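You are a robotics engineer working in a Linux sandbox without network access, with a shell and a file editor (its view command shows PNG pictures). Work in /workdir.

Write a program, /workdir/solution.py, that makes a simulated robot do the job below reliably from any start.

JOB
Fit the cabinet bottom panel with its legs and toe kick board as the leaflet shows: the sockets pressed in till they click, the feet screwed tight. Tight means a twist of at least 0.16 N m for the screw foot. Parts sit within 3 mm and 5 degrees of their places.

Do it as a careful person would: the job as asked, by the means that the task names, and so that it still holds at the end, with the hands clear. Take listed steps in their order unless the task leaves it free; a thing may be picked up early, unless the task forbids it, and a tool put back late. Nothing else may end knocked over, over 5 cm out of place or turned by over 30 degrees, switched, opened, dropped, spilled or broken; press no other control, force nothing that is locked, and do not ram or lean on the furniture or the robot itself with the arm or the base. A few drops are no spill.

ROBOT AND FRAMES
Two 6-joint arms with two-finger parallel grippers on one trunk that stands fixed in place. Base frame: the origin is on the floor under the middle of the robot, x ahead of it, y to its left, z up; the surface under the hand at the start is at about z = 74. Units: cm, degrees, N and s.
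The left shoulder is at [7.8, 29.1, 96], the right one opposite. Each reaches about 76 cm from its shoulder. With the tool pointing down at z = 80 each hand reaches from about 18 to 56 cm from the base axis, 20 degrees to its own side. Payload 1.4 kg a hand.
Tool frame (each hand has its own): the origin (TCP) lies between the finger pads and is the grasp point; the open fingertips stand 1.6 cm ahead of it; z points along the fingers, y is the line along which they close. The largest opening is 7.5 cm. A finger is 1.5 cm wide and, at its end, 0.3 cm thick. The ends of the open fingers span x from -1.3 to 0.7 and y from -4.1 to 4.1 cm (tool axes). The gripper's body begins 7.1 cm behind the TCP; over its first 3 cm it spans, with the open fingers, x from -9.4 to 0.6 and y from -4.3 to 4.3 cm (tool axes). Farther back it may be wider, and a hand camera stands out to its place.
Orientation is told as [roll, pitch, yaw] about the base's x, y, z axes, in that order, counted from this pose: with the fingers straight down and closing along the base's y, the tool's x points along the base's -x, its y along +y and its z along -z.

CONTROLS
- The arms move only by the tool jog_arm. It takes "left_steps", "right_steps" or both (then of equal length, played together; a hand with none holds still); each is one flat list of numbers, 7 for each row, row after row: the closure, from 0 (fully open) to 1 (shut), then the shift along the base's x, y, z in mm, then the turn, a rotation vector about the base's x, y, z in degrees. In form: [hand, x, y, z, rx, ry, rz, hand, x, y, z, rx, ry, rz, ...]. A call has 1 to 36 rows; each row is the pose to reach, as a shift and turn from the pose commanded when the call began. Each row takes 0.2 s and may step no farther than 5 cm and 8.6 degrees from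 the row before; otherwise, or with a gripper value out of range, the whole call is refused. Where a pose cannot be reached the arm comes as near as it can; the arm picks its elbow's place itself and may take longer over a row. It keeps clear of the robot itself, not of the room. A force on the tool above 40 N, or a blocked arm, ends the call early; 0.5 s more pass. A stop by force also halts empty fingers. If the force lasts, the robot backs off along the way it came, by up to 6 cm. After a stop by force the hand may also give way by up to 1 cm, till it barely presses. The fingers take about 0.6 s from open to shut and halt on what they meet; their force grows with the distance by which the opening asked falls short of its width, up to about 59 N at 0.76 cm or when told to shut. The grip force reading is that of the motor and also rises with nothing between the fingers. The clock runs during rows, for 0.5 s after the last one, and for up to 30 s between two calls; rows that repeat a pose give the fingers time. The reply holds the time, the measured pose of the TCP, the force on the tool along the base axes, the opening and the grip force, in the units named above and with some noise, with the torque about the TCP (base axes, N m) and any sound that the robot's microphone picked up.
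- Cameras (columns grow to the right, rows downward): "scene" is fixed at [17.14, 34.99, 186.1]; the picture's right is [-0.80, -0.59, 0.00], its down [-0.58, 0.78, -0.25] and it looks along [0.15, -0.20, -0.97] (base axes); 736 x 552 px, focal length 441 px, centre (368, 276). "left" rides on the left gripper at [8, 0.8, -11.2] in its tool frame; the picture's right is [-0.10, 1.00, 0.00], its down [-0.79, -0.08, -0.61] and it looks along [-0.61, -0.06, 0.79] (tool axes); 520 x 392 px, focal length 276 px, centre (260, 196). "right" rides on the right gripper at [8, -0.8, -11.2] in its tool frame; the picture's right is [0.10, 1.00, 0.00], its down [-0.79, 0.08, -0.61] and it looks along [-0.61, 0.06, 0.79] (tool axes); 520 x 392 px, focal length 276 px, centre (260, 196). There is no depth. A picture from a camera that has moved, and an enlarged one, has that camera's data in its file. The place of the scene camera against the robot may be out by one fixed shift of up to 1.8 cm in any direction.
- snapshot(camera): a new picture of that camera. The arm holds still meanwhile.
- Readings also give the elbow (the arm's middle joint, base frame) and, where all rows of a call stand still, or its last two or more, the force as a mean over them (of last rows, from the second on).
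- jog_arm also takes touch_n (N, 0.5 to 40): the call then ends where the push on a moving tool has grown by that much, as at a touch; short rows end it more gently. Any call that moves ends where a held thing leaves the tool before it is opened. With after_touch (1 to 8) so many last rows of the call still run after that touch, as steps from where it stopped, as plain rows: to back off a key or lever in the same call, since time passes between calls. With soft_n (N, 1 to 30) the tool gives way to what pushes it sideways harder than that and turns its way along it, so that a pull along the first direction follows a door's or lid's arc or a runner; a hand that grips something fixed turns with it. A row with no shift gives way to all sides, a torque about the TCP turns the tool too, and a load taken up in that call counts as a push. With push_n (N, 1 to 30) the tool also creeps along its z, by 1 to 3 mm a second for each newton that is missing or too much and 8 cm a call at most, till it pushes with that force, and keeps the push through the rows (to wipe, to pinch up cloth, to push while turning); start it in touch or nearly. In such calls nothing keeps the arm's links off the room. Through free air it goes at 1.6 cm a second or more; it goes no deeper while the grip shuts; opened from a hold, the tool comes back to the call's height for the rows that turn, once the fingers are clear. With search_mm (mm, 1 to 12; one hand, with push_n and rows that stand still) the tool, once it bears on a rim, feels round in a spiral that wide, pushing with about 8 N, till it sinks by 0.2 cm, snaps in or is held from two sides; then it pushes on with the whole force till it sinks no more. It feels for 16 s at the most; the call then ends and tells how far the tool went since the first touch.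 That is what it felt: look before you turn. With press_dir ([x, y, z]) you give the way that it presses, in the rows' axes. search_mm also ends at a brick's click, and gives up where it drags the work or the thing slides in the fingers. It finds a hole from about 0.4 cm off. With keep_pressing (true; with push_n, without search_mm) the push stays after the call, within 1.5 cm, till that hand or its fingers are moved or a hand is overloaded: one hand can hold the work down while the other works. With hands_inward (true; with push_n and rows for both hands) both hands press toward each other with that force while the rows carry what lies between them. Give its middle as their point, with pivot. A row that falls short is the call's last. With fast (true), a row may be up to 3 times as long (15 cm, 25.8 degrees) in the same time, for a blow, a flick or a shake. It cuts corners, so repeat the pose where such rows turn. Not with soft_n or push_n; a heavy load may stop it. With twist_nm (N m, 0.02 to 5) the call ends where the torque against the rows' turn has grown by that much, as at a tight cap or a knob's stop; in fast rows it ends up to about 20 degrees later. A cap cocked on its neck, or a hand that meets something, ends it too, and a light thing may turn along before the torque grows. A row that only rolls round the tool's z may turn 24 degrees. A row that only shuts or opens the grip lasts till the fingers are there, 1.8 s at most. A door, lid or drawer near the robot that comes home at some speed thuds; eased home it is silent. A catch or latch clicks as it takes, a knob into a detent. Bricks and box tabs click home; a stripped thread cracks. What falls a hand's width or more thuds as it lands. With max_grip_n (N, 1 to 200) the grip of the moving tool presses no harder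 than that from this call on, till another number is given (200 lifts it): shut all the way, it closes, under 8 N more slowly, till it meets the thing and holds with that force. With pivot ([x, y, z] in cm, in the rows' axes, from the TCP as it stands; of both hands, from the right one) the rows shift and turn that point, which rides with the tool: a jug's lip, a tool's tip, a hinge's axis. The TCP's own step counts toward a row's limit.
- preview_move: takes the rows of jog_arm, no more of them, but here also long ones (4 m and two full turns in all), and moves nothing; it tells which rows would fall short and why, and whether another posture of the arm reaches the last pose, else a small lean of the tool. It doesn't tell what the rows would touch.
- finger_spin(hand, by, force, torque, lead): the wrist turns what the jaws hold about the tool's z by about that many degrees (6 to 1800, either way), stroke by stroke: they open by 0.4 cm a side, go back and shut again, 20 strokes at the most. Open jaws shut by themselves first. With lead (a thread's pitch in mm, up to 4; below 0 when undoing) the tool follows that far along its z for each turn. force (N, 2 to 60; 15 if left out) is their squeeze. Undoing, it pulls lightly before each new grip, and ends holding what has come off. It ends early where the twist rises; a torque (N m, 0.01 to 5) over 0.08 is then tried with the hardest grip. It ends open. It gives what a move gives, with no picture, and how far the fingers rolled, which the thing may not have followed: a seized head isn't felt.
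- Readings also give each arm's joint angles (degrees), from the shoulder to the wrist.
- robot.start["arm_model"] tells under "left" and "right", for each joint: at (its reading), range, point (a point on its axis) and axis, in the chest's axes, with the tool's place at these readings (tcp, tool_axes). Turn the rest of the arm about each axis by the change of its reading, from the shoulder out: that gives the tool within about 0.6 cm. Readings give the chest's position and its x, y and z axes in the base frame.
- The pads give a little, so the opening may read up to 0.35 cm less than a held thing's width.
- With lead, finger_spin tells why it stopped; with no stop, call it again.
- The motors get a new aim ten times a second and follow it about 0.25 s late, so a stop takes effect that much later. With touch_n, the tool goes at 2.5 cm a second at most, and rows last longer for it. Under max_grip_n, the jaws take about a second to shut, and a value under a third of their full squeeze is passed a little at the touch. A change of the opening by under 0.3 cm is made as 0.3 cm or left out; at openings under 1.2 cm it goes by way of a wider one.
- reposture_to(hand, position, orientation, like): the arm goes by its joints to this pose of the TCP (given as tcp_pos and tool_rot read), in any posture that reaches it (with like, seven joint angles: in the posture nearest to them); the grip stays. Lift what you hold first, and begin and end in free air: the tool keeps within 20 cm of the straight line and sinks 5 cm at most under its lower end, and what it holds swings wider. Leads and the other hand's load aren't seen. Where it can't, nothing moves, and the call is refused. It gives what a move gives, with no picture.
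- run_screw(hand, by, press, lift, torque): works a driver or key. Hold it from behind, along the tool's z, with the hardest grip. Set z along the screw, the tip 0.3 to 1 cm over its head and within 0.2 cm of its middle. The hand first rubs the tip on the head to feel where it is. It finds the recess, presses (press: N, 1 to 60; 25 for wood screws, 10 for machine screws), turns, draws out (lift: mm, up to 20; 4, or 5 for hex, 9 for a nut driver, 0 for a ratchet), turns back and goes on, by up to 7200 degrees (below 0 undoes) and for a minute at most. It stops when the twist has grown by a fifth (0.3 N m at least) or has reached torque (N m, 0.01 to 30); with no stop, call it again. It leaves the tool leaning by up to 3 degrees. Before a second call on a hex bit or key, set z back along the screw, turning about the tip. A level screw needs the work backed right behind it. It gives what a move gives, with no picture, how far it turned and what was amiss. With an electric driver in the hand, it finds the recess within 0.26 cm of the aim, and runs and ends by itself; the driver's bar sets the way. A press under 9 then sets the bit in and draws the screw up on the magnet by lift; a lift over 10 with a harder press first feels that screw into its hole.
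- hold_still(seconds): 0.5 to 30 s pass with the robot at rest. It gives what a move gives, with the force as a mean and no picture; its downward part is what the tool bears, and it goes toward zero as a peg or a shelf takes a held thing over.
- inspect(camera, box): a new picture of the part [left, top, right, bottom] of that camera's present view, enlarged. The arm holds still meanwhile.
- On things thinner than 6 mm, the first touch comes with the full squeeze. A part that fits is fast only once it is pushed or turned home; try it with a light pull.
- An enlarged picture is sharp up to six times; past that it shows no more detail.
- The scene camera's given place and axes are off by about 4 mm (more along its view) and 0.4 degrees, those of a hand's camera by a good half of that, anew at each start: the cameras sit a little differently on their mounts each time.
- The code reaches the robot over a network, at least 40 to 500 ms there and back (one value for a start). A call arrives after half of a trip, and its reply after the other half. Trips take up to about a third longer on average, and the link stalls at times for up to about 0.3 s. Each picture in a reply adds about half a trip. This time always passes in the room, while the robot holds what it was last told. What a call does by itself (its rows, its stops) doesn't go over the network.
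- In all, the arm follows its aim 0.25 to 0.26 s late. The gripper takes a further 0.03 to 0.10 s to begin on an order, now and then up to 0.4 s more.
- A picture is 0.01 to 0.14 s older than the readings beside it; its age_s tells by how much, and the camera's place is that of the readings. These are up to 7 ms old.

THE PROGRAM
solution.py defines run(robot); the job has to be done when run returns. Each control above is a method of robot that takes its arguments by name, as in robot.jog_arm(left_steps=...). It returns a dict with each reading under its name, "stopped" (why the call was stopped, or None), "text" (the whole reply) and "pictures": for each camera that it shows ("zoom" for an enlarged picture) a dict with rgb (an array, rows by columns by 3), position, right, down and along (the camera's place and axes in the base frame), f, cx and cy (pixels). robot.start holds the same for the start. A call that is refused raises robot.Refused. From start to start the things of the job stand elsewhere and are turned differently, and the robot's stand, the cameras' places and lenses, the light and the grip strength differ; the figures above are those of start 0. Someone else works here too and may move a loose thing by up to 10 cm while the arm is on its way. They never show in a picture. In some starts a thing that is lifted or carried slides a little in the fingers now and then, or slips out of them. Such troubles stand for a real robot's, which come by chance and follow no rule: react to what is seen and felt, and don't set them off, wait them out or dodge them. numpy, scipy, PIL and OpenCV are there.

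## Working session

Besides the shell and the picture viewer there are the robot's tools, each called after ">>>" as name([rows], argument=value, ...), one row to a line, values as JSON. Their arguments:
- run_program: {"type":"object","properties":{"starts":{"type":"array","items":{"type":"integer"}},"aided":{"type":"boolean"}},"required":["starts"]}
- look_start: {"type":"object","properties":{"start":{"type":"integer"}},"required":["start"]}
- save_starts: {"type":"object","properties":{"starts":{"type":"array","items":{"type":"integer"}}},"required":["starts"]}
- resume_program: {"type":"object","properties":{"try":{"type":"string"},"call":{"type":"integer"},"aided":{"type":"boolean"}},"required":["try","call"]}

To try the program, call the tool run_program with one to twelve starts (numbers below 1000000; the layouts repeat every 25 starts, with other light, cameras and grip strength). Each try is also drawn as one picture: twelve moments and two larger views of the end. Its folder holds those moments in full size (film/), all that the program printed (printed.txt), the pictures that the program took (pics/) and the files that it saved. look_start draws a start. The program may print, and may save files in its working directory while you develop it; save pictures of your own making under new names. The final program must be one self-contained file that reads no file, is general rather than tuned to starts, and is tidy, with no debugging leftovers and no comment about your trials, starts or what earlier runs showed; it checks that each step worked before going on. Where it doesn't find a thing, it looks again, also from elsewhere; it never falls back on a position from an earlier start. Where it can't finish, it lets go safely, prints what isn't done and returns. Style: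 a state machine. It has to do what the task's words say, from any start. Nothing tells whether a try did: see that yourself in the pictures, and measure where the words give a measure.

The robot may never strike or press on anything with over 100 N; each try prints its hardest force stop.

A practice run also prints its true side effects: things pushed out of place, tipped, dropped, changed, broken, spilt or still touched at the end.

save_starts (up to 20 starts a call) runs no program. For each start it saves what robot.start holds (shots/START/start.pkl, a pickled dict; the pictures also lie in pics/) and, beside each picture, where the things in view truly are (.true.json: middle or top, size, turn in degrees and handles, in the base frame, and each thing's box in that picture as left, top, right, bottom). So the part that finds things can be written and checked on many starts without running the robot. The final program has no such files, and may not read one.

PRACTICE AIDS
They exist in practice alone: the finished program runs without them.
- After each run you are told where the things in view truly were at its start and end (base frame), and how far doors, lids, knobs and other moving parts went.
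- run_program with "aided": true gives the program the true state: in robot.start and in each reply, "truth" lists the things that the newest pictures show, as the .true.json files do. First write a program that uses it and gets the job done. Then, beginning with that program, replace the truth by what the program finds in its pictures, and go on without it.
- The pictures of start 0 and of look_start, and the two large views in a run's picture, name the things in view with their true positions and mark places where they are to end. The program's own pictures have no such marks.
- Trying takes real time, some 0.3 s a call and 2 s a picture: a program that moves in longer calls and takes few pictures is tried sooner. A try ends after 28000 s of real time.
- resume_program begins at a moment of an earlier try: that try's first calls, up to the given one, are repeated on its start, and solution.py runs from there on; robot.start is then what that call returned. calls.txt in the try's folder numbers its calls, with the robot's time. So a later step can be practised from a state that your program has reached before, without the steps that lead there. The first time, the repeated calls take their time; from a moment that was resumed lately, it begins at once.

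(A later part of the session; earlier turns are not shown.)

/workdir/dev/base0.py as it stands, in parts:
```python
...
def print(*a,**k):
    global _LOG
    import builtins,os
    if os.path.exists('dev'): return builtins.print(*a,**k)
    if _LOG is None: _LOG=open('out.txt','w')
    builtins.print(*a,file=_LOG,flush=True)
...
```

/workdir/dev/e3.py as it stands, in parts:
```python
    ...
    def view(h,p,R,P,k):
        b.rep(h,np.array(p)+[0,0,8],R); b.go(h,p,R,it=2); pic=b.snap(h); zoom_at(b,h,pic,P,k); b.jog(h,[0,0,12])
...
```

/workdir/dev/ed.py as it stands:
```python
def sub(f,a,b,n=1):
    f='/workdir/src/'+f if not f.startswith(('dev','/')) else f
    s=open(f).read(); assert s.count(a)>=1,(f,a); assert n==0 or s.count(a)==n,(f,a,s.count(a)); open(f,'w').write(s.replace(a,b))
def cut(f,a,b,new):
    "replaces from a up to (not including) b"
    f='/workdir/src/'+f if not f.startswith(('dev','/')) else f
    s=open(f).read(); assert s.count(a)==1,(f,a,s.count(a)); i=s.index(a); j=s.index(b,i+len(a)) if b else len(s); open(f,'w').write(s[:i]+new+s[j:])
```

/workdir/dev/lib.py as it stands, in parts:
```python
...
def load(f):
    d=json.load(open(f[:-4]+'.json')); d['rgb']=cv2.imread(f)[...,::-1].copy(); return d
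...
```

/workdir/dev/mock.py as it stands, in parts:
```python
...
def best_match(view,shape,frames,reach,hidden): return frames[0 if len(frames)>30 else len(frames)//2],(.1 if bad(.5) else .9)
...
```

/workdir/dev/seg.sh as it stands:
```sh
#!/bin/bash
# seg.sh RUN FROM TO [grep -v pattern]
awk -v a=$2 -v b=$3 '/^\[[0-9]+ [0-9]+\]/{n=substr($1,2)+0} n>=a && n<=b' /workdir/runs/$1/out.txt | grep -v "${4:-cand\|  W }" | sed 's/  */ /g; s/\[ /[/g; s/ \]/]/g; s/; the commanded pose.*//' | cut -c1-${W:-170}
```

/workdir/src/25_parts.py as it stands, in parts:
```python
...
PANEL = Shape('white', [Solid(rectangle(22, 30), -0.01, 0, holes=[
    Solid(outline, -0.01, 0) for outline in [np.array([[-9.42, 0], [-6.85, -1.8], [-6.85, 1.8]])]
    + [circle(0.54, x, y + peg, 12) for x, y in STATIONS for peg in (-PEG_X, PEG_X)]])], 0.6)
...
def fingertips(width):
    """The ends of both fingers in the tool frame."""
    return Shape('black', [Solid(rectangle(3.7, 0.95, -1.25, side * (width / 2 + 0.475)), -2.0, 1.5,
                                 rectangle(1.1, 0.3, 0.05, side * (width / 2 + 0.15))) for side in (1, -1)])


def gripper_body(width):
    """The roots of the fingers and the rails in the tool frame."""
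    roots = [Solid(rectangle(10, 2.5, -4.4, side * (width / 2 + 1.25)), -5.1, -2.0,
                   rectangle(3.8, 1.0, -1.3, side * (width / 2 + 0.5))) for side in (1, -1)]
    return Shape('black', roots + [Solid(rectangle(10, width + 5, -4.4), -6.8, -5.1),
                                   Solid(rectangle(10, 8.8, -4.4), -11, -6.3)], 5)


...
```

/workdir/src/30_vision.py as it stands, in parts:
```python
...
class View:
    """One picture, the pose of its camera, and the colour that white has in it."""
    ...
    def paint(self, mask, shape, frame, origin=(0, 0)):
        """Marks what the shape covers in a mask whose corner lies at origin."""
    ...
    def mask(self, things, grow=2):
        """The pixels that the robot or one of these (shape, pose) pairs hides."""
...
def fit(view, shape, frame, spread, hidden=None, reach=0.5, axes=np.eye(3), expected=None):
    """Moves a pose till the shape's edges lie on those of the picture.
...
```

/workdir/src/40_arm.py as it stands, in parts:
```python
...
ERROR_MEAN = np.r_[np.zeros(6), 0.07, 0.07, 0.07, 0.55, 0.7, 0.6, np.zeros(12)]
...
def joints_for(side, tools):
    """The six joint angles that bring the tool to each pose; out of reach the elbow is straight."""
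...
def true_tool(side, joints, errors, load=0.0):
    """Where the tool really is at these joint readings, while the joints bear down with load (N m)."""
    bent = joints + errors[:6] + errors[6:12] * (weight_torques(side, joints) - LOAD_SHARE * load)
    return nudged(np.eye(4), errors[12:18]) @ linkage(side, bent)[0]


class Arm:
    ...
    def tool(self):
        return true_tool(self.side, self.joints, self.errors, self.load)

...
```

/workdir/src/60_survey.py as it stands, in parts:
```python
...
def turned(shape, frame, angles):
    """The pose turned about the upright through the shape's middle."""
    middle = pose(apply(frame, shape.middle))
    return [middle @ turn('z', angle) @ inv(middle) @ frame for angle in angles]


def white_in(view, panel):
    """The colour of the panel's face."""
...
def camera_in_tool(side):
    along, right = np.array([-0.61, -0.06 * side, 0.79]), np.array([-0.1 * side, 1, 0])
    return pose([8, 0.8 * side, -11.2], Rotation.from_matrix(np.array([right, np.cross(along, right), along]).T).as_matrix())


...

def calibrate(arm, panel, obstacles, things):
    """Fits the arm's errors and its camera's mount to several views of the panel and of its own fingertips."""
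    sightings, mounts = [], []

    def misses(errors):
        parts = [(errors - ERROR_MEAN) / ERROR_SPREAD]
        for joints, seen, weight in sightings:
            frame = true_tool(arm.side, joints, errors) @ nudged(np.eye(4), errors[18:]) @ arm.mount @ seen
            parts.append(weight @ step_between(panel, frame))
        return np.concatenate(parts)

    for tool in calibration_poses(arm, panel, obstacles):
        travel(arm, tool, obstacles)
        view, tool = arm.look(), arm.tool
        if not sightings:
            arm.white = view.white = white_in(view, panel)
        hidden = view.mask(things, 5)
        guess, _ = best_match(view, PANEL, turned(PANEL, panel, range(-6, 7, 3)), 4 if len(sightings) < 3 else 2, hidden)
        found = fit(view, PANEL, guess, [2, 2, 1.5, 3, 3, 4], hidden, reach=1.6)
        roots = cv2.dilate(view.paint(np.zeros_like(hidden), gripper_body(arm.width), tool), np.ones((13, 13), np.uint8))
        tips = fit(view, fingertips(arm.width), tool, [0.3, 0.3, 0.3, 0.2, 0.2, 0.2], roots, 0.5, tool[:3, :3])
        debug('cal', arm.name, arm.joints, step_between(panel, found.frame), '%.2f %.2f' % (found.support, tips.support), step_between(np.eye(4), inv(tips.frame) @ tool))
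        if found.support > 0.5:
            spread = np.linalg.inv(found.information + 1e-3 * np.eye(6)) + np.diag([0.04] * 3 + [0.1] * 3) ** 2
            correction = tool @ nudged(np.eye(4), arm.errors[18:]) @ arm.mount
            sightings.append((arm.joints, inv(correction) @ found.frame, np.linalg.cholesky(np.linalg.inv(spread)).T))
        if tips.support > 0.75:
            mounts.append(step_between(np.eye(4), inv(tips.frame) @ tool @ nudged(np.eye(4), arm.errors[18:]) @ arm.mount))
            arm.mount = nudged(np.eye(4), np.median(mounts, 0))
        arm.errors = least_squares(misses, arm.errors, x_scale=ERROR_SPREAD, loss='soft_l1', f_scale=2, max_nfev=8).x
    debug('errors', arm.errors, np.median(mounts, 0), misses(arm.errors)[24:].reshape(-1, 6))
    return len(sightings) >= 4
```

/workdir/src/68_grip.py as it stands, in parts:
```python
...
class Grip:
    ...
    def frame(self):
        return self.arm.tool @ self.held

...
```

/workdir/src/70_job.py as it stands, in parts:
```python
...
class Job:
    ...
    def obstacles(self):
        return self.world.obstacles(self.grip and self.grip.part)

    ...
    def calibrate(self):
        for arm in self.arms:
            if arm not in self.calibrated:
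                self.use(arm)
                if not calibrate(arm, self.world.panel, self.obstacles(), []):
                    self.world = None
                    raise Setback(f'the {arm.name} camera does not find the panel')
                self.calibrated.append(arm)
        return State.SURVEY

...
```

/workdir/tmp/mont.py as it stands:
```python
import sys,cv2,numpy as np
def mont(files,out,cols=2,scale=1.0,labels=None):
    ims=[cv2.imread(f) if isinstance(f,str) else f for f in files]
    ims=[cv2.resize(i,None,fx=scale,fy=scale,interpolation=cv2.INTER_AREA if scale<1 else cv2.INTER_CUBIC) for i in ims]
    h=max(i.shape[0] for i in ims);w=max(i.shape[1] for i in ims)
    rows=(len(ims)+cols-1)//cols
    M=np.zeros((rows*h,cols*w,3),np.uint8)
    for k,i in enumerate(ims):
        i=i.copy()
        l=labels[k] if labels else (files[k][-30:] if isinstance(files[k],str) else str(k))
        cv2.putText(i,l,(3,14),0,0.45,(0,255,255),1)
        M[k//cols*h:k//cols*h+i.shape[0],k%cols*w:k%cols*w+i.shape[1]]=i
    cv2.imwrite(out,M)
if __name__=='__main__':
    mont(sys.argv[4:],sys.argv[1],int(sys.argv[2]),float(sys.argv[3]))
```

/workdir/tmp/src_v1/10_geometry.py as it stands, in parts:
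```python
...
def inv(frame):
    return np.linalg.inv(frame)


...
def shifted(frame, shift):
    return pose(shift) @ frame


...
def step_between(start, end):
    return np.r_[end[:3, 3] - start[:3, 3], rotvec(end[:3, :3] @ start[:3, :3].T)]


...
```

View /workdir/tmp/a.jpg

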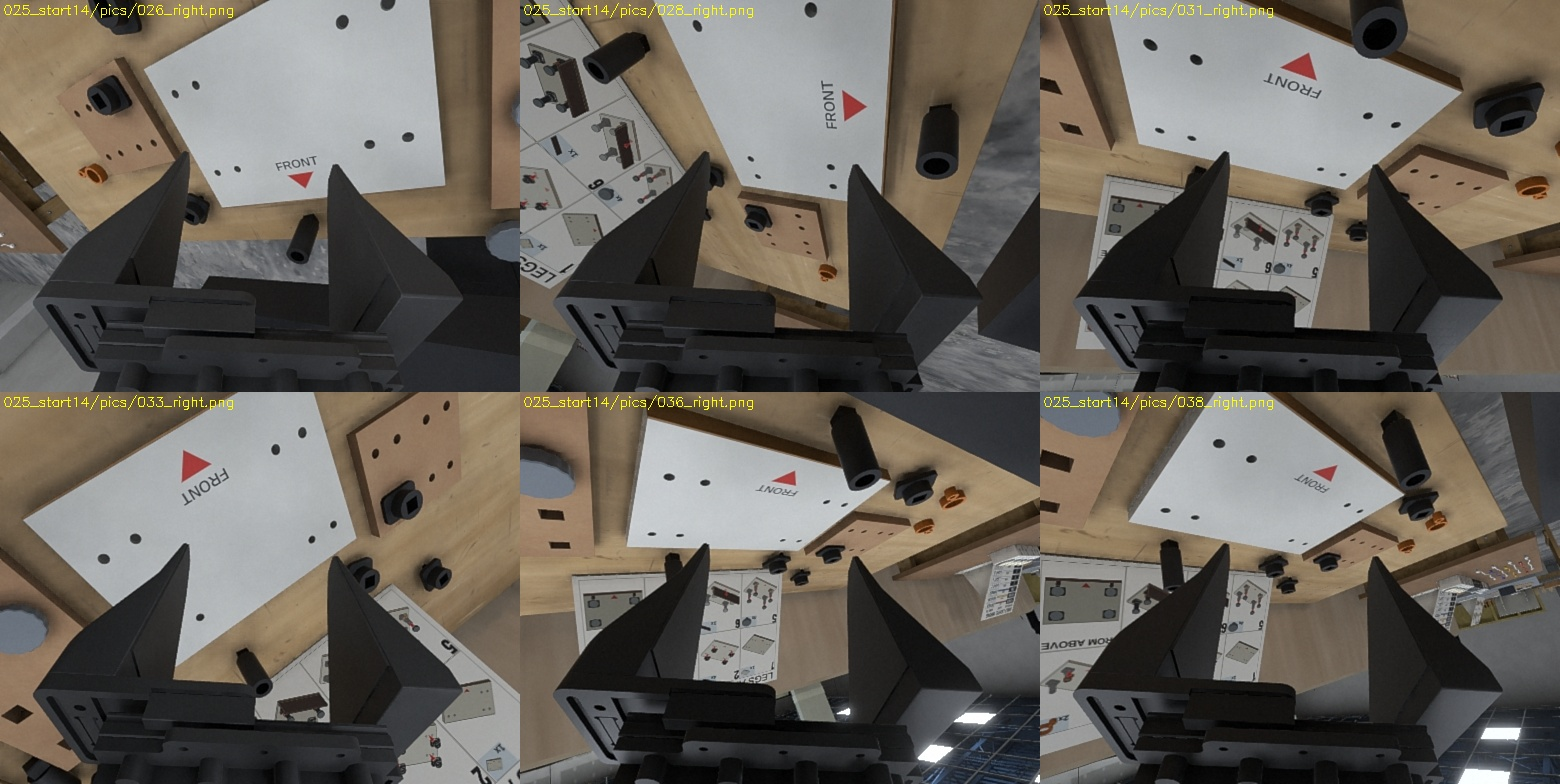

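```bash
cd /workdir && cat > tmp/c1.py <<'E'
exec(open('dev/lib.py').read())
def views(run,name):
    side=1 if name=='left' else -1
    W=pickle.load(open(sorted(glob.glob(f'runs/{run}/s*_W.pkl'))[0],'rb')); panel=W[0]
    for f in sorted(glob.glob(f'runs/{run}/pics/*_{name}.png'))[1:7]:
        d=load(f); v=View(d); reading=v.frame@inv(camera_in_tool(side)); j=joints_for(side,reading); tool=true_tool(side,j,ERROR_MEAN)
        v=View(d,None,tool@inv(reading)); v.hidden=v.mask([(fingertips(7.5),tool)],3)|v.mask([(gripper_body(7.5),tool)],8)
        v.white=white_in(v,panel); yield f,v,panel
for run,name in [('025_start14','right'),('025_start14','left'),('025_start4','right'),('025_start13','right'),('025_start6','right')]:
  for f,v,panel in views(run,name):
    t=time.time(); guess,sc=best_match(v,PANEL,turned(PANEL,panel,range(-6,7,3)),4,v.hidden); a=fit(v,PANEL,guess,[2,2,1.5,3,3,4],reach=1.6); t1=time.time()-t
    b=a
    for k in range(2): b=fit(v,PANEL,b.frame,[2,2,1.5,3,3,4],reach=1.6)
    c=max((fit(v,PANEL,shifted(guess,[x,y,0]),[2,2,1.5,3,3,4],reach=1.6) for x in(-2.5,0,2.5) for y in (-3,0,3)),key=lambda r:r.support)
    print(f[9:],'%.2f'%sc,step_between(panel,guess)[[0,1,5]],'%.2f %.2f %.2f'%(a.support,b.support,c.support),step_between(panel,c.frame),'%.1f %.1f'%(t1,time.time()-t))
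E
OMP_NUM_THREADS=1 python tmp/c1.py
```

```text
start14/pics/026_right.png 0.56 [-0.42  0.34 -3.  ] 0.42 0.42 0.98 [-0.43 -2.23 -0.54 -1.08  2.02 -1.2 ] 0.2 1.2
start14/pics/028_right.png 0.68 [-0.95  0.81  0.  ] 0.58 0.58 0.97 [-0.52 -2.2  -0.46 -0.84  1.42 -0.97] 0.2 1.3
start14/pics/031_right.png 0.54 [-1.12  2.63  0.  ] 0.51 0.51 0.97 [-0.62 -2.07 -0.37 -0.84  1.42 -0.94] 0.2 1.3
start14/pics/033_right.png 0.57 [-1.04 -1.57 -3.  ] 0.95 0.95 0.95 [-0.77 -1.94 -0.46 -1.13  2.45 -1.14] 0.3 1.3
start14/pics/036_right.png 0.58 [-1.82  0.13 -3.  ] 0.41 0.43 0.93 [-0.58 -2.13 -0.95 -0.81  1.91 -0.94] 0.2 1.0
start14/pics/038_right.png 0.58 [-1.62 -0.4  -3.  ] 0.50 0.49 0.99 [-0.59 -2.19 -1.12 -0.86  2.47 -1.08] 0.2 1.1
start14/pics/008_left.png 0.81 [-1.15 -0.68  0.  ] 0.87 0.87 0.87 [-1.08 -0.75 -0.1  -0.07  2.01 -1.27] 0.2 1.0
start14/pics/010_left.png 0.71 [-0.76 -1.61  3.  ] 0.85 0.85 0.85 [-1.07 -1.54  0.1  -0.56  0.79 -0.74] 0.1 1.1
start14/pics/013_left.png 0.54 [-0.67 -1.93  0.  ] 0.82 0.81 0.82 [-0.93 -1.45  0.11 -0.82  1.22 -1.03] 0.2 1.3
start14/pics/015_left.png 0.55 [-2.94 -1.94  0.  ] 0.86 0.86 0.86 [-1.12 -0.98 -0.51  0.82  1.68 -1.22] 0.2 1.3
start14/pics/018_left.png 0.57 [-1.24  4.23 -3.  ] 0.36 0.36 0.44 [-0.91  2.44 -0.42  0.61  1.49 -1.04] 0.3 1.3
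start14/pics/020_left.png 0.61 [-0.89  0.79 -3.  ] 0.65 0.90 0.90 [-0.72 -0.87 -0.14  1.31  1.92 -1.01] 0.3 1.4
start4/pics/024_right.png 0.51 [-0.73 -1.54  3.  ] 0.95 0.95 0.95 [-1.37 -2.02  0.05  0.18  1.01  1.68] 0.3 1.3
start4/pics/027_right.png 0.51 [ 2.09 -3.49  6.  ] 0.27 0.35 0.79 [-1.97 -2.88 -0.59 -1.6   1.03  2.08] 0.2 1.1
start4/pics/030_right.png 0.53 [-2.45  2.62  0.  ] 0.33 0.33 0.43 [-1.82  0.52 -0.5  -1.    1.09  1.87] 0.2 0.9
start4/pics/032_right.png 0.65 [-1.39  0.82  0.  ] 0.50 0.50 0.97 [-1.02 -2.53 -0.51 -1.42  1.47  1.82] 0.1 0.6
start4/pics/035_right.png 0.57 [-0.83  1.7   0.  ] 0.45 0.45 0.98 [-0.52 -2.18  0.22  1.31  0.38  0.9 ] 0.1 0.5
start4/pics/037_right.png 0.55 [-0.82 -1.65  0.  ] 0.97 0.97 0.97 [-0.61 -2.02 -0.16 -0.88  1.33  1.95] 0.1 0.6
start13/pics/023_right.png 0.58 [-0.51 -2.13  0.  ] 0.98 0.98 0.98 [ 0.03 -1.31 -1.26 -1.11  2.54  0.69] 0.1 0.6
start13/pics/026_right.png 0.63 [-0.32 -1.53  3.  ] 0.96 0.96 0.96 [ 0.47 -1.68 -1.15 -1.88  2.3   0.73] 0.1 0.7
start13/pics/028_right.png 0.66 [-0.31 -2.03  3.  ] 0.86 0.97 0.86 [ 0.56 -1.75 -1.09 -2.06  2.21  0.65] 0.1 0.8
start13/pics/031_right.png 0.81 [-0.14 -2.32  3.  ] 0.94 0.95 0.94 [ 0.88 -1.73 -1.02 -2.38  1.52  0.68] 0.1 0.7
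start13/pics/033_right.png 0.67 [-1.55 -3.54  3.  ] 0.94 0.94 0.94 [ 0.67 -1.81 -1.69 -2.19  1.89  0.47] 0.1 0.7
start13/pics/036_right.png 0.62 [-1.36 -3.64  0.  ] 0.97 0.97 0.97 [ 0.39 -1.69 -1.74 -1.78  2.33  0.56] 0.1 0.8
start6/pics/023_right.png 0.76 [-0.93  3.51  3.  ] 0.98 0.98 0.98 [-0.91  2.66 -0.04  0.02 -0.51  3.55] 0.1 0.6
start6/pics/025_right.png 0.78 [-0.92  3.07  3.  ] 0.95 0.95 0.95 [-0.8   2.7  -0.17 -0.54 -0.06  3.44] 0.1 0.6
start6/pics/028_right.png 0.79 [-2.25  2.13  3.  ] 0.94 0.94 0.94 [-0.71  2.52 -1.05 -1.27  2.03  2.92] 0.1 0.6
start6/pics/030_right.png 0.70 [-0.77  3.44  3.  ] 0.96 0.96 0.96 [-0.28  2.43 -0.32  1.16  0.08  3.36] 0.1 0.7
start6/pics/033_right.png 0.75 [-1.16  3.08  3.  ] 0.99 0.99 0.99 [-0.53  2.43 -0.78 -0.33  1.61  3.53] 0.1 0.7
start6/pics/035_right.png 0.72 [-0.19  3.35  3.  ] 0.98 0.98 0.98 [-0.49  2.21 -0.55  0.56  0.42  3.36] 0.2 0.7
```

```bash
cd /workdir && python - <<'E'
exec(open('dev/ed.py').read())
sub('60_survey.py','''def calibrate(arm, panel, obstacles, things):''','''def sight_panel(view, panel):
    """The panel as an arm with unknown errors sees it; the fit begins from several places."""
    guess, _ = best_match(view, PANEL, turned(PANEL, panel, range(-6, 7, 3)), 4, view.hidden)
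    fits = []
    for start in [guess] + [shifted(panel, [x, y, 0]) for y in (0, -2.5, 2.5, -5, 5) for x in (-1.5, 1.5)]:
        fits.append(fit(view, PANEL, start, [2, 2, 1.5, 3, 3, 4], reach=1.6))
        if fits[-1].support > 0.8:
            break
    return fit(view, PANEL, max(fits, key=lambda result: result.support).frame, [2, 2, 1.5, 3, 3, 4], reach=1.0)


def calibrate(arm, panel, obstacles):''')
sub('60_survey.py','''        hidden = view.mask(things, 5)
        guess, _ = best_match(view, PANEL, turned(PANEL, panel, range(-6, 7, 3)), 4 if len(sightings) < 3 else 2, hidden)
        found = fit(view, PANEL, guess, [2, 2, 1.5, 3, 3, 4], hidden, reach=1.6)
        roots = cv2.dilate(view.paint(np.zeros_like(hidden),''','''        found = sight_panel(view, panel)
        roots = cv2.dilate(view.paint(np.zeros_like(view.hidden),''')
sub('60_survey.py','if found.support > 0.5:\n            spread','if found.support > 0.66:\n            spread')
sub('70_job.py','self.obstacles(), []):','self.obstacles()):')
E
W=175 dev/seg.sh 025_start4 149 202 '== \|dips\|\] *panel' | sed 's/^\(\[[0-9]*\) [0-9]*\]/\1]/; s/ panel \[.*//' | cut -c1-130 | sed -n '1,32p;58,90p'
```

```text
[149] verify 0.84 0.67 [35.48 10.99 80.6] TRUE [35.1, 9.5, 80.6] yaw 180.0 tilt 0
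[149] move clip [30.41 54.75 74.74] lean 0 False left (4.0, (-0.15, 0.9), 0.8, 0.2) tilt 15 cost 2.7 True [35.31 31.99 78.4]
[151] seen [-0.06 -0.22 0.19 0.3 -0.22 -0.32] 0.94 1.00 0.88 TRUE [30.3, 53.0, 74.8] yaw -49.0 tilt 0
[153] grasp [0. 0.1 0.1 -0.02 -0.22 -0.06] 3.88 [0.01 0.17 0.07 0.04 -0.29 -0.06]
[154] lifted [-0.09 0.01 -0.08 -0.13 0.22 -0.01] F -0.4
[155] inhand [-0.08 -0.06 0.13 -0.02 0.24 0.97] tight 0.92 0.74 0.89 loose 0.92 
[156] arrived [-0.05 0.05 -0.01 0.12 0.14 -0.17] [2] [-1.62 2.48 121.31 40.89 88.05 -3.11]
[157] inhand [-0.11 -0.03 0.05 0.14 0.09 -0.26] tight 0.73 0.75 0.79 loose 0.73 
[157] mouth [0.05 -0.04 0.] [0.05 -0.02 0. 0.19 0.01 0.] 0.68 0.60 0.32
[157] off [-0.22 0.13 2.64 0.31 0.44 -0.22] TRUE [33.7, 30.6, 88.4] yaw -90.0 tilt 0
[159] inhand [-0.04 0. 0.02 0.03 0.14 0.03] tight 0.66 0.74 0.76 loose 0.69 
[159] mouth [0.01 -0.07 0.] [0.06 0.01 0. 0.61 -0.34 -0.] 0.61 0.46 0.26
[159] off [0.02 0.04 0.1 0.18 0.26 -0.31] TRUE [34.0, 30.5, 85.8] yaw -90.0 tilt 0
[160] work -> [0.2 0.05 6.1 0.13 -1.88 -0.01] F 2.0 3.88
[161] work -> [-0.04 0.01 6.05 0.17 0.03 -0.11] F 1.5 3.88
[162] press 5.75 3 -> [-0.05 0.02 6.03 0.17 -0.18 -0.11] F 4.2 3.88
[162] ENTRY clip 0 6.03 OUT 
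[163] press 7.30 0 -> [-0.16 0.03 7.11 -0.02 0.25 -0.06] F -0.0 3.88
[164] inhand [0.07 0.01 0.04 0.02 -0.04 0.14] tight 0.68 0.73 0.79 loose 0.69 
[164] mouth [0.05 -0.06 0.] [0.11 0. 0. 0.45 -0.45 0.] 0.62 0.45 0.28
[164] off [-0.15 -0.05 0.54 0.04 0.25 -0.11] TRUE [33.8, 30.4, 86.3] yaw -90.0 tilt 0
[166] inhand [-0.03 0.01 0. -0.01 0.08 -0.14] tight 0.74 0.73 0.75 loose 0.71 
[166] mouth [0.03 -0.06 0.] [0.13 0. -0. 0.45 -0.75 0.] 0.64 0.48 0.26
[166] off [0.02 0.04 -0.03 0.06 -0.31 -0.07] TRUE [34.0, 30.5, 85.7] yaw -90.0 tilt 0
[167] work -> [-0.02 -0.11 6.11 -0.73 -0.3 -0.3] F 2.8 3.88
[168] press 5.81 3 -> [0.02 -0.2 6.08 -0.32 -0.14 -0.18] F 3.5 3.88
[168] ENTRY clip 1 6.08 OUT 
[169] press 7.30 0 -> [-0.09 -0.1 7.12 -0.03 0.38 0.2] F -0.1 3.88
[170] inhand [-0. -0.03 -0.02 0.04 0.03 0.08] tight 0.77 0.73 0.79 loose 0.78 
[170] mouth [0.03 -0. 0.] [0.14 -0.12 0. -0.89 -0.86 0.] 0.66 0.46 0.27
[170] off [-0.13 -0.1 0.46 -0.11 0.44 0.43] TRUE [33.8, 30.4, 86.2] yaw -90.0 tilt 0
[172] inhand [-0.05 0.11 0. -0.21 0.06 -0.] tight 0.74 0.73 0.76 loose 0.74 
[188] press 5.78 3 -> [0.11 -0. 6.05 0.1 -0.17 -0.13] F 3.8 3.88
[188] ENTRY clip 4 6.05 OUT 
[189] press 7.30 0 -> [0.01 0. 7.15 0.1 0.16 -0.03] F -0.0 3.88
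[190] inhand [-0. 0.01 0. -0.01 -0.06 -0.03] tight 0.72 0.74 0.78 loose 0.72 
[190] mouth [0.05 -0.09 0.] [0.07 -0.05 0. 0.3 -0.15 0.] 0.63 0.46 0.22
[190] off [0.01 0.16 0.57 0.1 0.14 0.12] TRUE [34.0, 30.6, 86.3] yaw -90.0 tilt 0
[192] inhand [-0.04 -0. 0. -0.07 0.1 -0.03] tight 0.68 0.74 0.76 loose 0.68 
[192] mouth [0.02 -0.11 0.] [0.08 -0.03 -0. 0.54 -0.42 0.] 0.64 0.48 0.30
[192] off [0.07 -0.09 0.15 0.01 -0.33 0.12] TRUE [34.0, 30.3, 85.9] yaw -89.0 tilt 1
[193] work -> [-0.42 0.07 5.53 -0.06 1.17 -0.1] F -0.0 3.88
[194] press 5.23 3 -> [-0.48 0.1 4.93 -0.08 0.35 -0.11] F -0.2 3.88
[194] ENTRY clip 5 4.93 IN 
[195] press 2.93 2 -> [-0.37 0.16 2.86 -0.09 -0.14 -0.11] F -0.1 3.88
[196] press 0.86 2 -> [-0.23 0.13 0.83 -0.18 0.06 -0.23] F -0.1 3.88
[197] press -0.20 2 -> [-0.22 0.12 0.12 -0.18 0.16 -0.24] F 3.0 3.88
[198] inhand [0.09 0.05 -0.02 0.92 -0.09 0.55] tight 0.65 0.42 0.71 loose 0.71 SLID 
[198] clip error 0.3 TRUE [33.8, 30.4, 79.2] yaw -90.0 tilt 0
[199] press 0.10 0 -> [-0.13 0.19 0.12 0.56 -0. 0.06] F -0.0 3.88
[202] verify 0.65 0.56 [34.15 31.95 79.2] TRUE [33.9, 30.4, 79.2] yaw -90.0 tilt 0
[202] move clip [33.32 45.87 74.69] lean 0 False left (4.0, (-0.15, 0.9), 0.8, 0.2) tilt 15 cost 3.0 True [35.51 11.04 78.4]
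```

```bash
cd /workdir && W=175 dev/seg.sh 025_start6 121 146 '== \|dips\|\] *panel' | sed 's/^\(\[[0-9]*\) [0-9]*\]/\1]/; s/ panel \[.*//' | cut -c1-140; echo; W=175 dev/seg.sh 025_start6 224 243 '== \|dips\|\] *panel' | sed 's/^\(\[[0-9]*\) [0-9]*\]/\1]/; s/ panel \[.*//' | cut -c1-140; echo;  W=175 dev/seg.sh 025_start13 158 170 '== \|dips\|\] *panel' | sed 's/^\(\[[0-9]*\) [0-9]*\]/\1]/; s/ panel \[.*//' | cut -c1-140
```

```text
[121] tenon [0.19 0.16 0.18 -0.49 0.05 -3.08] -13.346439778999356 0.65 1.00 0.88 TRUE [53.9, -15.2, 78.0] yaw -90.0 tilt 0
[121] move leg [53.7 -16.59 77.71] lean 0 False right (3.0, (-0.5, 0.1), 4.4, 0) tilt 23 cost 0.9 True [44.76 2.99 76.8]
[123] seen [0.13 -0.13 0.06 -0.5 -0.11 0.] 0.95 0.78 0.90 TRUE [53.9, -15.2, 78.0] yaw -90.0 tilt 0
[125] grasp [0.24 -0.06 0.23 0.34 -0.24 -0.05] 2.86 [0.3 -0.01 0.16 0.27 -0.44 0.11]
[126] lifted [0.03 0.01 -0.25 0.1 0.37 0.17] F -1.3
[127] inhand [-0.63 -0.12 -0.37 -3.55 18.9 -0.] tight 0.49 0.49 0.82 loose 0.63 SLID 
[128] arrived [0.1 -0.14 -0.23 -0.2 0.26 -0.23] [2] [45.44 32.72 95.82 12.5 106.18 22.5]
[129] inhand [0.4 0.29 0.56 6.25 -16.17 0.13] tight 0.41 0.67 0.76 loose 1.00 SLID 
[129] mouth [0.09 0.1 0.] [0.08 0.1 -0.07 -0.12 0.17 -0.22] 0.93 0.84 0.93
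[129] off [0.33 -0.01 2.97 6.14 -15.94 -0.05] TRUE [44.2, 4.1, 85.6] yaw -77.0 tilt 18
[131] inhand [0.08 -0.09 0.12 0.5 -1.03 -0.01] tight 0.89 0.16 0.94 loose 0.68 
[131] mouth [0.07 0.07 0.] [0.07 0.07 -0.06 -0.06 -0.07 0.02] 0.96 0.84 0.93
[131] off [0.17 0.26 0.49 1.1 -1.49 0.07] TRUE [45.0, 4.7, 83.3] yaw -77.0 tilt 2
[133] inhand [0. -0.01 -0.01 -0.02 -0.01 0.] tight 1.00 0.12 0.94 loose 0.69 
[133] mouth [0.07 0.07 0.] [0.07 0.07 -0.05 -0.07 -0.08 0.05] 0.92 0.83 0.93
[133] off [0.12 0.03 0.2 0.04 0.06 0.08] TRUE [45.1, 4.6, 83.0] yaw -77.0 tilt 0
[134] work -> [-0.17 0.25 1.61 -0.07 -0.06 -0.19] F 2.0 2.86
[135] work -> [-0.04 -0.05 1.62 0.08 0.02 0.18] F 2.0 2.86
[136] press 1.32 5 -> [-0.04 -0.11 1.58 0.18 0.16 0.12] F 5.0 2.86
[136] ENTRY leg 0 1.58 OUT 
[137] press 2.90 0 -> [-0.12 -0.18 2.44 -0.38 0.46 -0.14] F -1.2 2.86
[138] inhand [0. 0.01 0. 0.14 -0.03 -0.] tight 1.00 0.10 0.94 loose 0.67 
[138] mouth [0.07 0.05 0.] [0.08 0.05 -0.06 -0.03 -0.1 0.17] 0.91 0.83 0.92
[138] off [-0. -0.29 0.22 -0.22 0.41 -0.31] TRUE [45.0, 4.2, 83.0] yaw -78.0 tilt 1
[140] inhand [-0.01 0. 0.01 -0.01 0.05 -0.] tight 1.00 0.11 0.94 loose 0.67 
[140] mouth [0.07 0.06 0.] [0.08 0.06 -0.06 -0.05 -0.09 0.2] 0.94 0.83 0.93
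[140] off [0.03 -0. 0.12 -0.01 0.11 0.04] TRUE [45.0, 4.5, 82.9] yaw -77.0 tilt 0
[142] work -> [0.05 -0.09 1.57 -0.14 -0.06 0.27] F 1.3 2.86
[143] press 1.27 5 -> [0.04 -0.12 1.55 -0.1 -0.06 0.05] F 5.0 2.86
[143] ENTRY leg 1 1.55 OUT 
[144] press 2.90 0 -> [-0.13 -0.21 2.48 -0.19 0.38 0.09] F -0.0 2.86
[145] inhand [0.05 -0.03 -0.02 0.05 0.11 -0.] tight 1.00 0.11 0.94 loose 0.72 
[145] mouth [0.07 0.06 0.] [0.07 0.06 -0.06 -0.04 -0.1 0.17] 0.93 0.83 0.92
[145] off [-0.19 -0.11 0.23 -0.18 0.51 0.26] TRUE [44.8, 4.4, 83.0] yaw -77.0 tilt 0

[224] verify 0.61 0.59 [43.66 24.05 79.2] TRUE [43.8, 25.6, 79.2] yaw -90.0 tilt 0
[224] move clip [51.58 55.14 74.82] lean 0 False left (4.0, (-0.15, 0.9), 0.8, 0.2) tilt 15 cost 2.3 True [44.68 2.96 78.4]
[226] seen [-0.05 0.09 0.12 0.42 0.03 0.21] 0.97 1.00 0.87 TRUE [51.4, 56.6, 74.8] yaw 87.0 tilt 0
[228] grasp [0.2 0.06 0.21 0.03 -0.28 0.12] 3.84 [0.24 0.18 0.17 0.07 -0.42 -0.11]
[229] lifted [0. -0.12 -0.22 -0.5 0.44 -0.16] F -1.9
[230] inhand [0.47 0.6 -0.47 -3.32 2.49 8.22] tight 0.61 0.64 0.74 loose 0.70 SLID 
[232] arrived [0.13 0.1 -0.26 0.31 0.24 0.36] [0.6] [30.5 47.34 58.16 75.44 71.32 -93.24]
[233] inhand [0.05 0.11 -0.02 -0.57 -0.57 -0.04] tight 0.71 0.64 0.80 loose 0.71 
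[233] mouth [-0.07 0.02 0.] [-0.26 -0.11 -0.02 -1.03 1.44 -0.02] 0.74 0.68 0.53
[233] off [0.25 0.06 0.69 -0.05 -0.5 0.33] TRUE [44.3, 5.0, 87.2] yaw -89.0 tilt 3
[235] inhand [-0.01 -0.02 -0.06 -0.09 -0.11 0.37] tight 0.71 0.64 0.80 loose 0.72 
[235] mouth [-0.01 0.07 0.] [-0.24 -0.12 -0.04 -1.43 1.73 -0.02] 0.74 0.68 0.52
[235] off [-0.09 -0.12 -0.26 -0.11 -0.07 0.29] TRUE [44.1, 5.0, 86.3] yaw -90.0 tilt 3
[236] work -> [0.12 0.39 5.24 1.01 1.65 0.08] F 0.2 3.84
[237] press 5.00 3 -> [0.1 0.28 5.17 0.13 -0.18 -0.15] F 2.4 3.84
[237] ENTRY clip 0 5.17 IN 
[238] press 3.17 2 -> [0.14 0.3 5.08 -0.22 -0.53 0.11] F 6.4 3.84
[239] press 3.08 2 -> [0.16 0.31 5.08 -0.21 -0.54 0.21] F 6.8 3.84
[240] press 3.08 2 -> [0.17 0.31 5.08 -0.22 -0.54 0.21] F 6.8 3.84
[241] press 3.08 2 -> [0.15 0.27 5.07 -0.21 -0.54 0.21] F 6.8 3.84
[242] press 3.07 4 -> [0.1 0.29 5.03 -0.15 -0.61 0.31] F 9.2 3.84
[243] press 3.03 7 -> [0.11 0.27 4.98 -0.16 -0.78 0.24] F 12.3 3.84

[158] inhand [0.08 0.1 0.06 0.21 -0.09 1.16] tight 0.75 0.53 0.80 loose 0.62 
[158] mouth [-0.1 0.01 0.] [-0.23 -0.1 -0.03 -0.8 0.98 -0.] 0.63 0.68 0.51
[158] off [0.18 0.14 0.36 0.45 -0.51 0.89] TRUE [38.8, 14.4, 86.1] yaw -82.0 tilt 1
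[159] work -> [-0.18 0.39 5.37 -0.35 1.16 0.13] F 0.1 3.86
[160] press 5.07 3 -> [-0.23 0.41 4.56 -0.17 0.42 -0.02] F -0.1 3.86
[160] ENTRY clip 0 4.56 IN 
[161] press 2.56 2 -> [-0.16 0.31 2.53 -0.35 0.3 -0.17] F 0.1 3.86
[162] press 0.53 2 -> [-0.07 0.14 0.5 -0.39 0.21 -0.24] F -0.1 3.86
[163] press -0.20 2 -> [-0.09 0.08 0.06 -0.38 0.21 -0.14] F 1.9 3.86
[164] inhand [-0.03 -0.07 -0.07 0.03 0.01 -1.02] tight 0.92 0.20 0.34 loose 0.89 
[164] clip error -1.1 TRUE [38.6, 14.5, 79.2] yaw -83.0 tilt 1
[165] press -0.01 0 -> [-0.05 0.01 0.02 0.05 -0.07 -0.4] F -0.0 3.86
[166] inhand [-0.02 -0.02 -0. -0.39 -0.15 -0.41] tight 0.96 0.19 0.35 loose 0.96 
[166] clip error 0.4 TRUE [38.7, 14.4, 79.2] yaw -81.0 tilt 0
[167] press 0.02 0 -> [0. 0.05 0.08 -0.27 -0.15 -0.04] F -0.0 3.86
[170] verify 0.45 0.57 [37.8 14.93 79.2] TRUE [38.7, 14.4, 79.2] yaw -80.0 tilt 0
[170] move foot [31.9 3.42 75.89] lean 0 True left (4.7, (-0.15, 0.9), 2.55, 1.8) tilt 15 cost 0.4 True [39.11 35.9 82.8]
```

```bash
cd /workdir && W=175 dev/seg.sh 025_start13 147 157 '== \|dips\|\] *panel' | sed 's/^\(\[[0-9]*\) [0-9]*\]/\1]/; s/ panel \[.*//' | cut -c1-140; ls runs/025_start13/k01[4-7]*; python tmp/mont.py tmp/a.jpg 3 0.6 runs/025_start13/k0149_pick.jpg runs/025_start13/k0153_hand.jpg runs/025_start13/k0158_hand.jpg runs/025_start13/k0170_verify.jpg runs/025_start6/k0230_hand.jpg runs/025_start6/k0127_hand.jpg
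```

```text
[147] verify 0.63 0.57 [37.98 36.07 79.2] TRUE [38.9, 35.6, 79.2] yaw -91.0 tilt 0
[147] move clip [35.77 50.97 74.73] lean 0 False left (4.0, (-0.15, 0.9), 0.8, 0.2) tilt 15 cost 2.8 True [38.95 15.06 78.4]
[149] seen [-0.01 0.07 0.03 0.44 -0.05 0.1] 0.95 1.00 0.86 TRUE [37.0, 50.4, 74.8] yaw 105.0 tilt 0
[151] grasp [-0.04 -0.07 0.07 -0.13 -0.07 -0.12] 3.86 [0.02 -0.03 0.06 -0.14 -0.07 -0.22]
[152] lifted [-0.07 -0.05 -0.1 -0.06 0.32 0.09] F -0.4
[153] inhand [0.01 0.27 0.1 0.14 -0.27 0.19] tight 0.70 0.54 0.78 loose 0.71 
[155] arrived [0.14 0.15 0.04 0.18 -0.18 0.36] [2] [23.62 22.23 95.68 61.22 75.62 -93.54]
[156] inhand [-0.12 -0.09 0.07 -0.01 -0.33 -1.55] tight 0.80 0.52 0.79 loose 0.85 
[156] mouth [-0.15 0.01 0.] [-0.44 -0.47 -0.01 -3.63 2.22 0.] 0.65 0.85 0.60
[156] off [0.06 0.18 2.42 0.43 -0.69 -0.93] TRUE [38.7, 14.6, 88.4] yaw -83.0 tilt 1
runs/025_start13/k0143_hand.jpg
runs/025_start13/k0143_panel.jpg
runs/025_start13/k0147_panel.jpg
runs/025_start13/k0147_verify.jpg
runs/025_start13/k0149_pick.jpg
runs/025_start13/k0153_hand.jpg
runs/025_start13/k0156_hand.jpg
runs/025_start13/k0156_mouth.jpg
runs/025_start13/k0156_panel.jpg
runs/025_start13/k0158_hand.jpg
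runs/025_start13/k0158_mouth.jpg
runs/025_start13/k0158_panel.jpg
runs/025_start13/k0164_hand.jpg
runs/025_start13/k0164_panel.jpg
runs/025_start13/k0166_hand.jpg
runs/025_start13/k0166_panel.jpg
runs/025_start13/k0170_panel.jpg
runs/025_start13/k0170_verify.jpg
runs/025_start13/k0172_pick.jpg
runs/025_start13/k0176_hand.jpg
runs/025_start13/k0178_hand.jpg
runs/025_start13/k0178_mouth.jpg
runs/025_start13/k0178_panel.jpg
```

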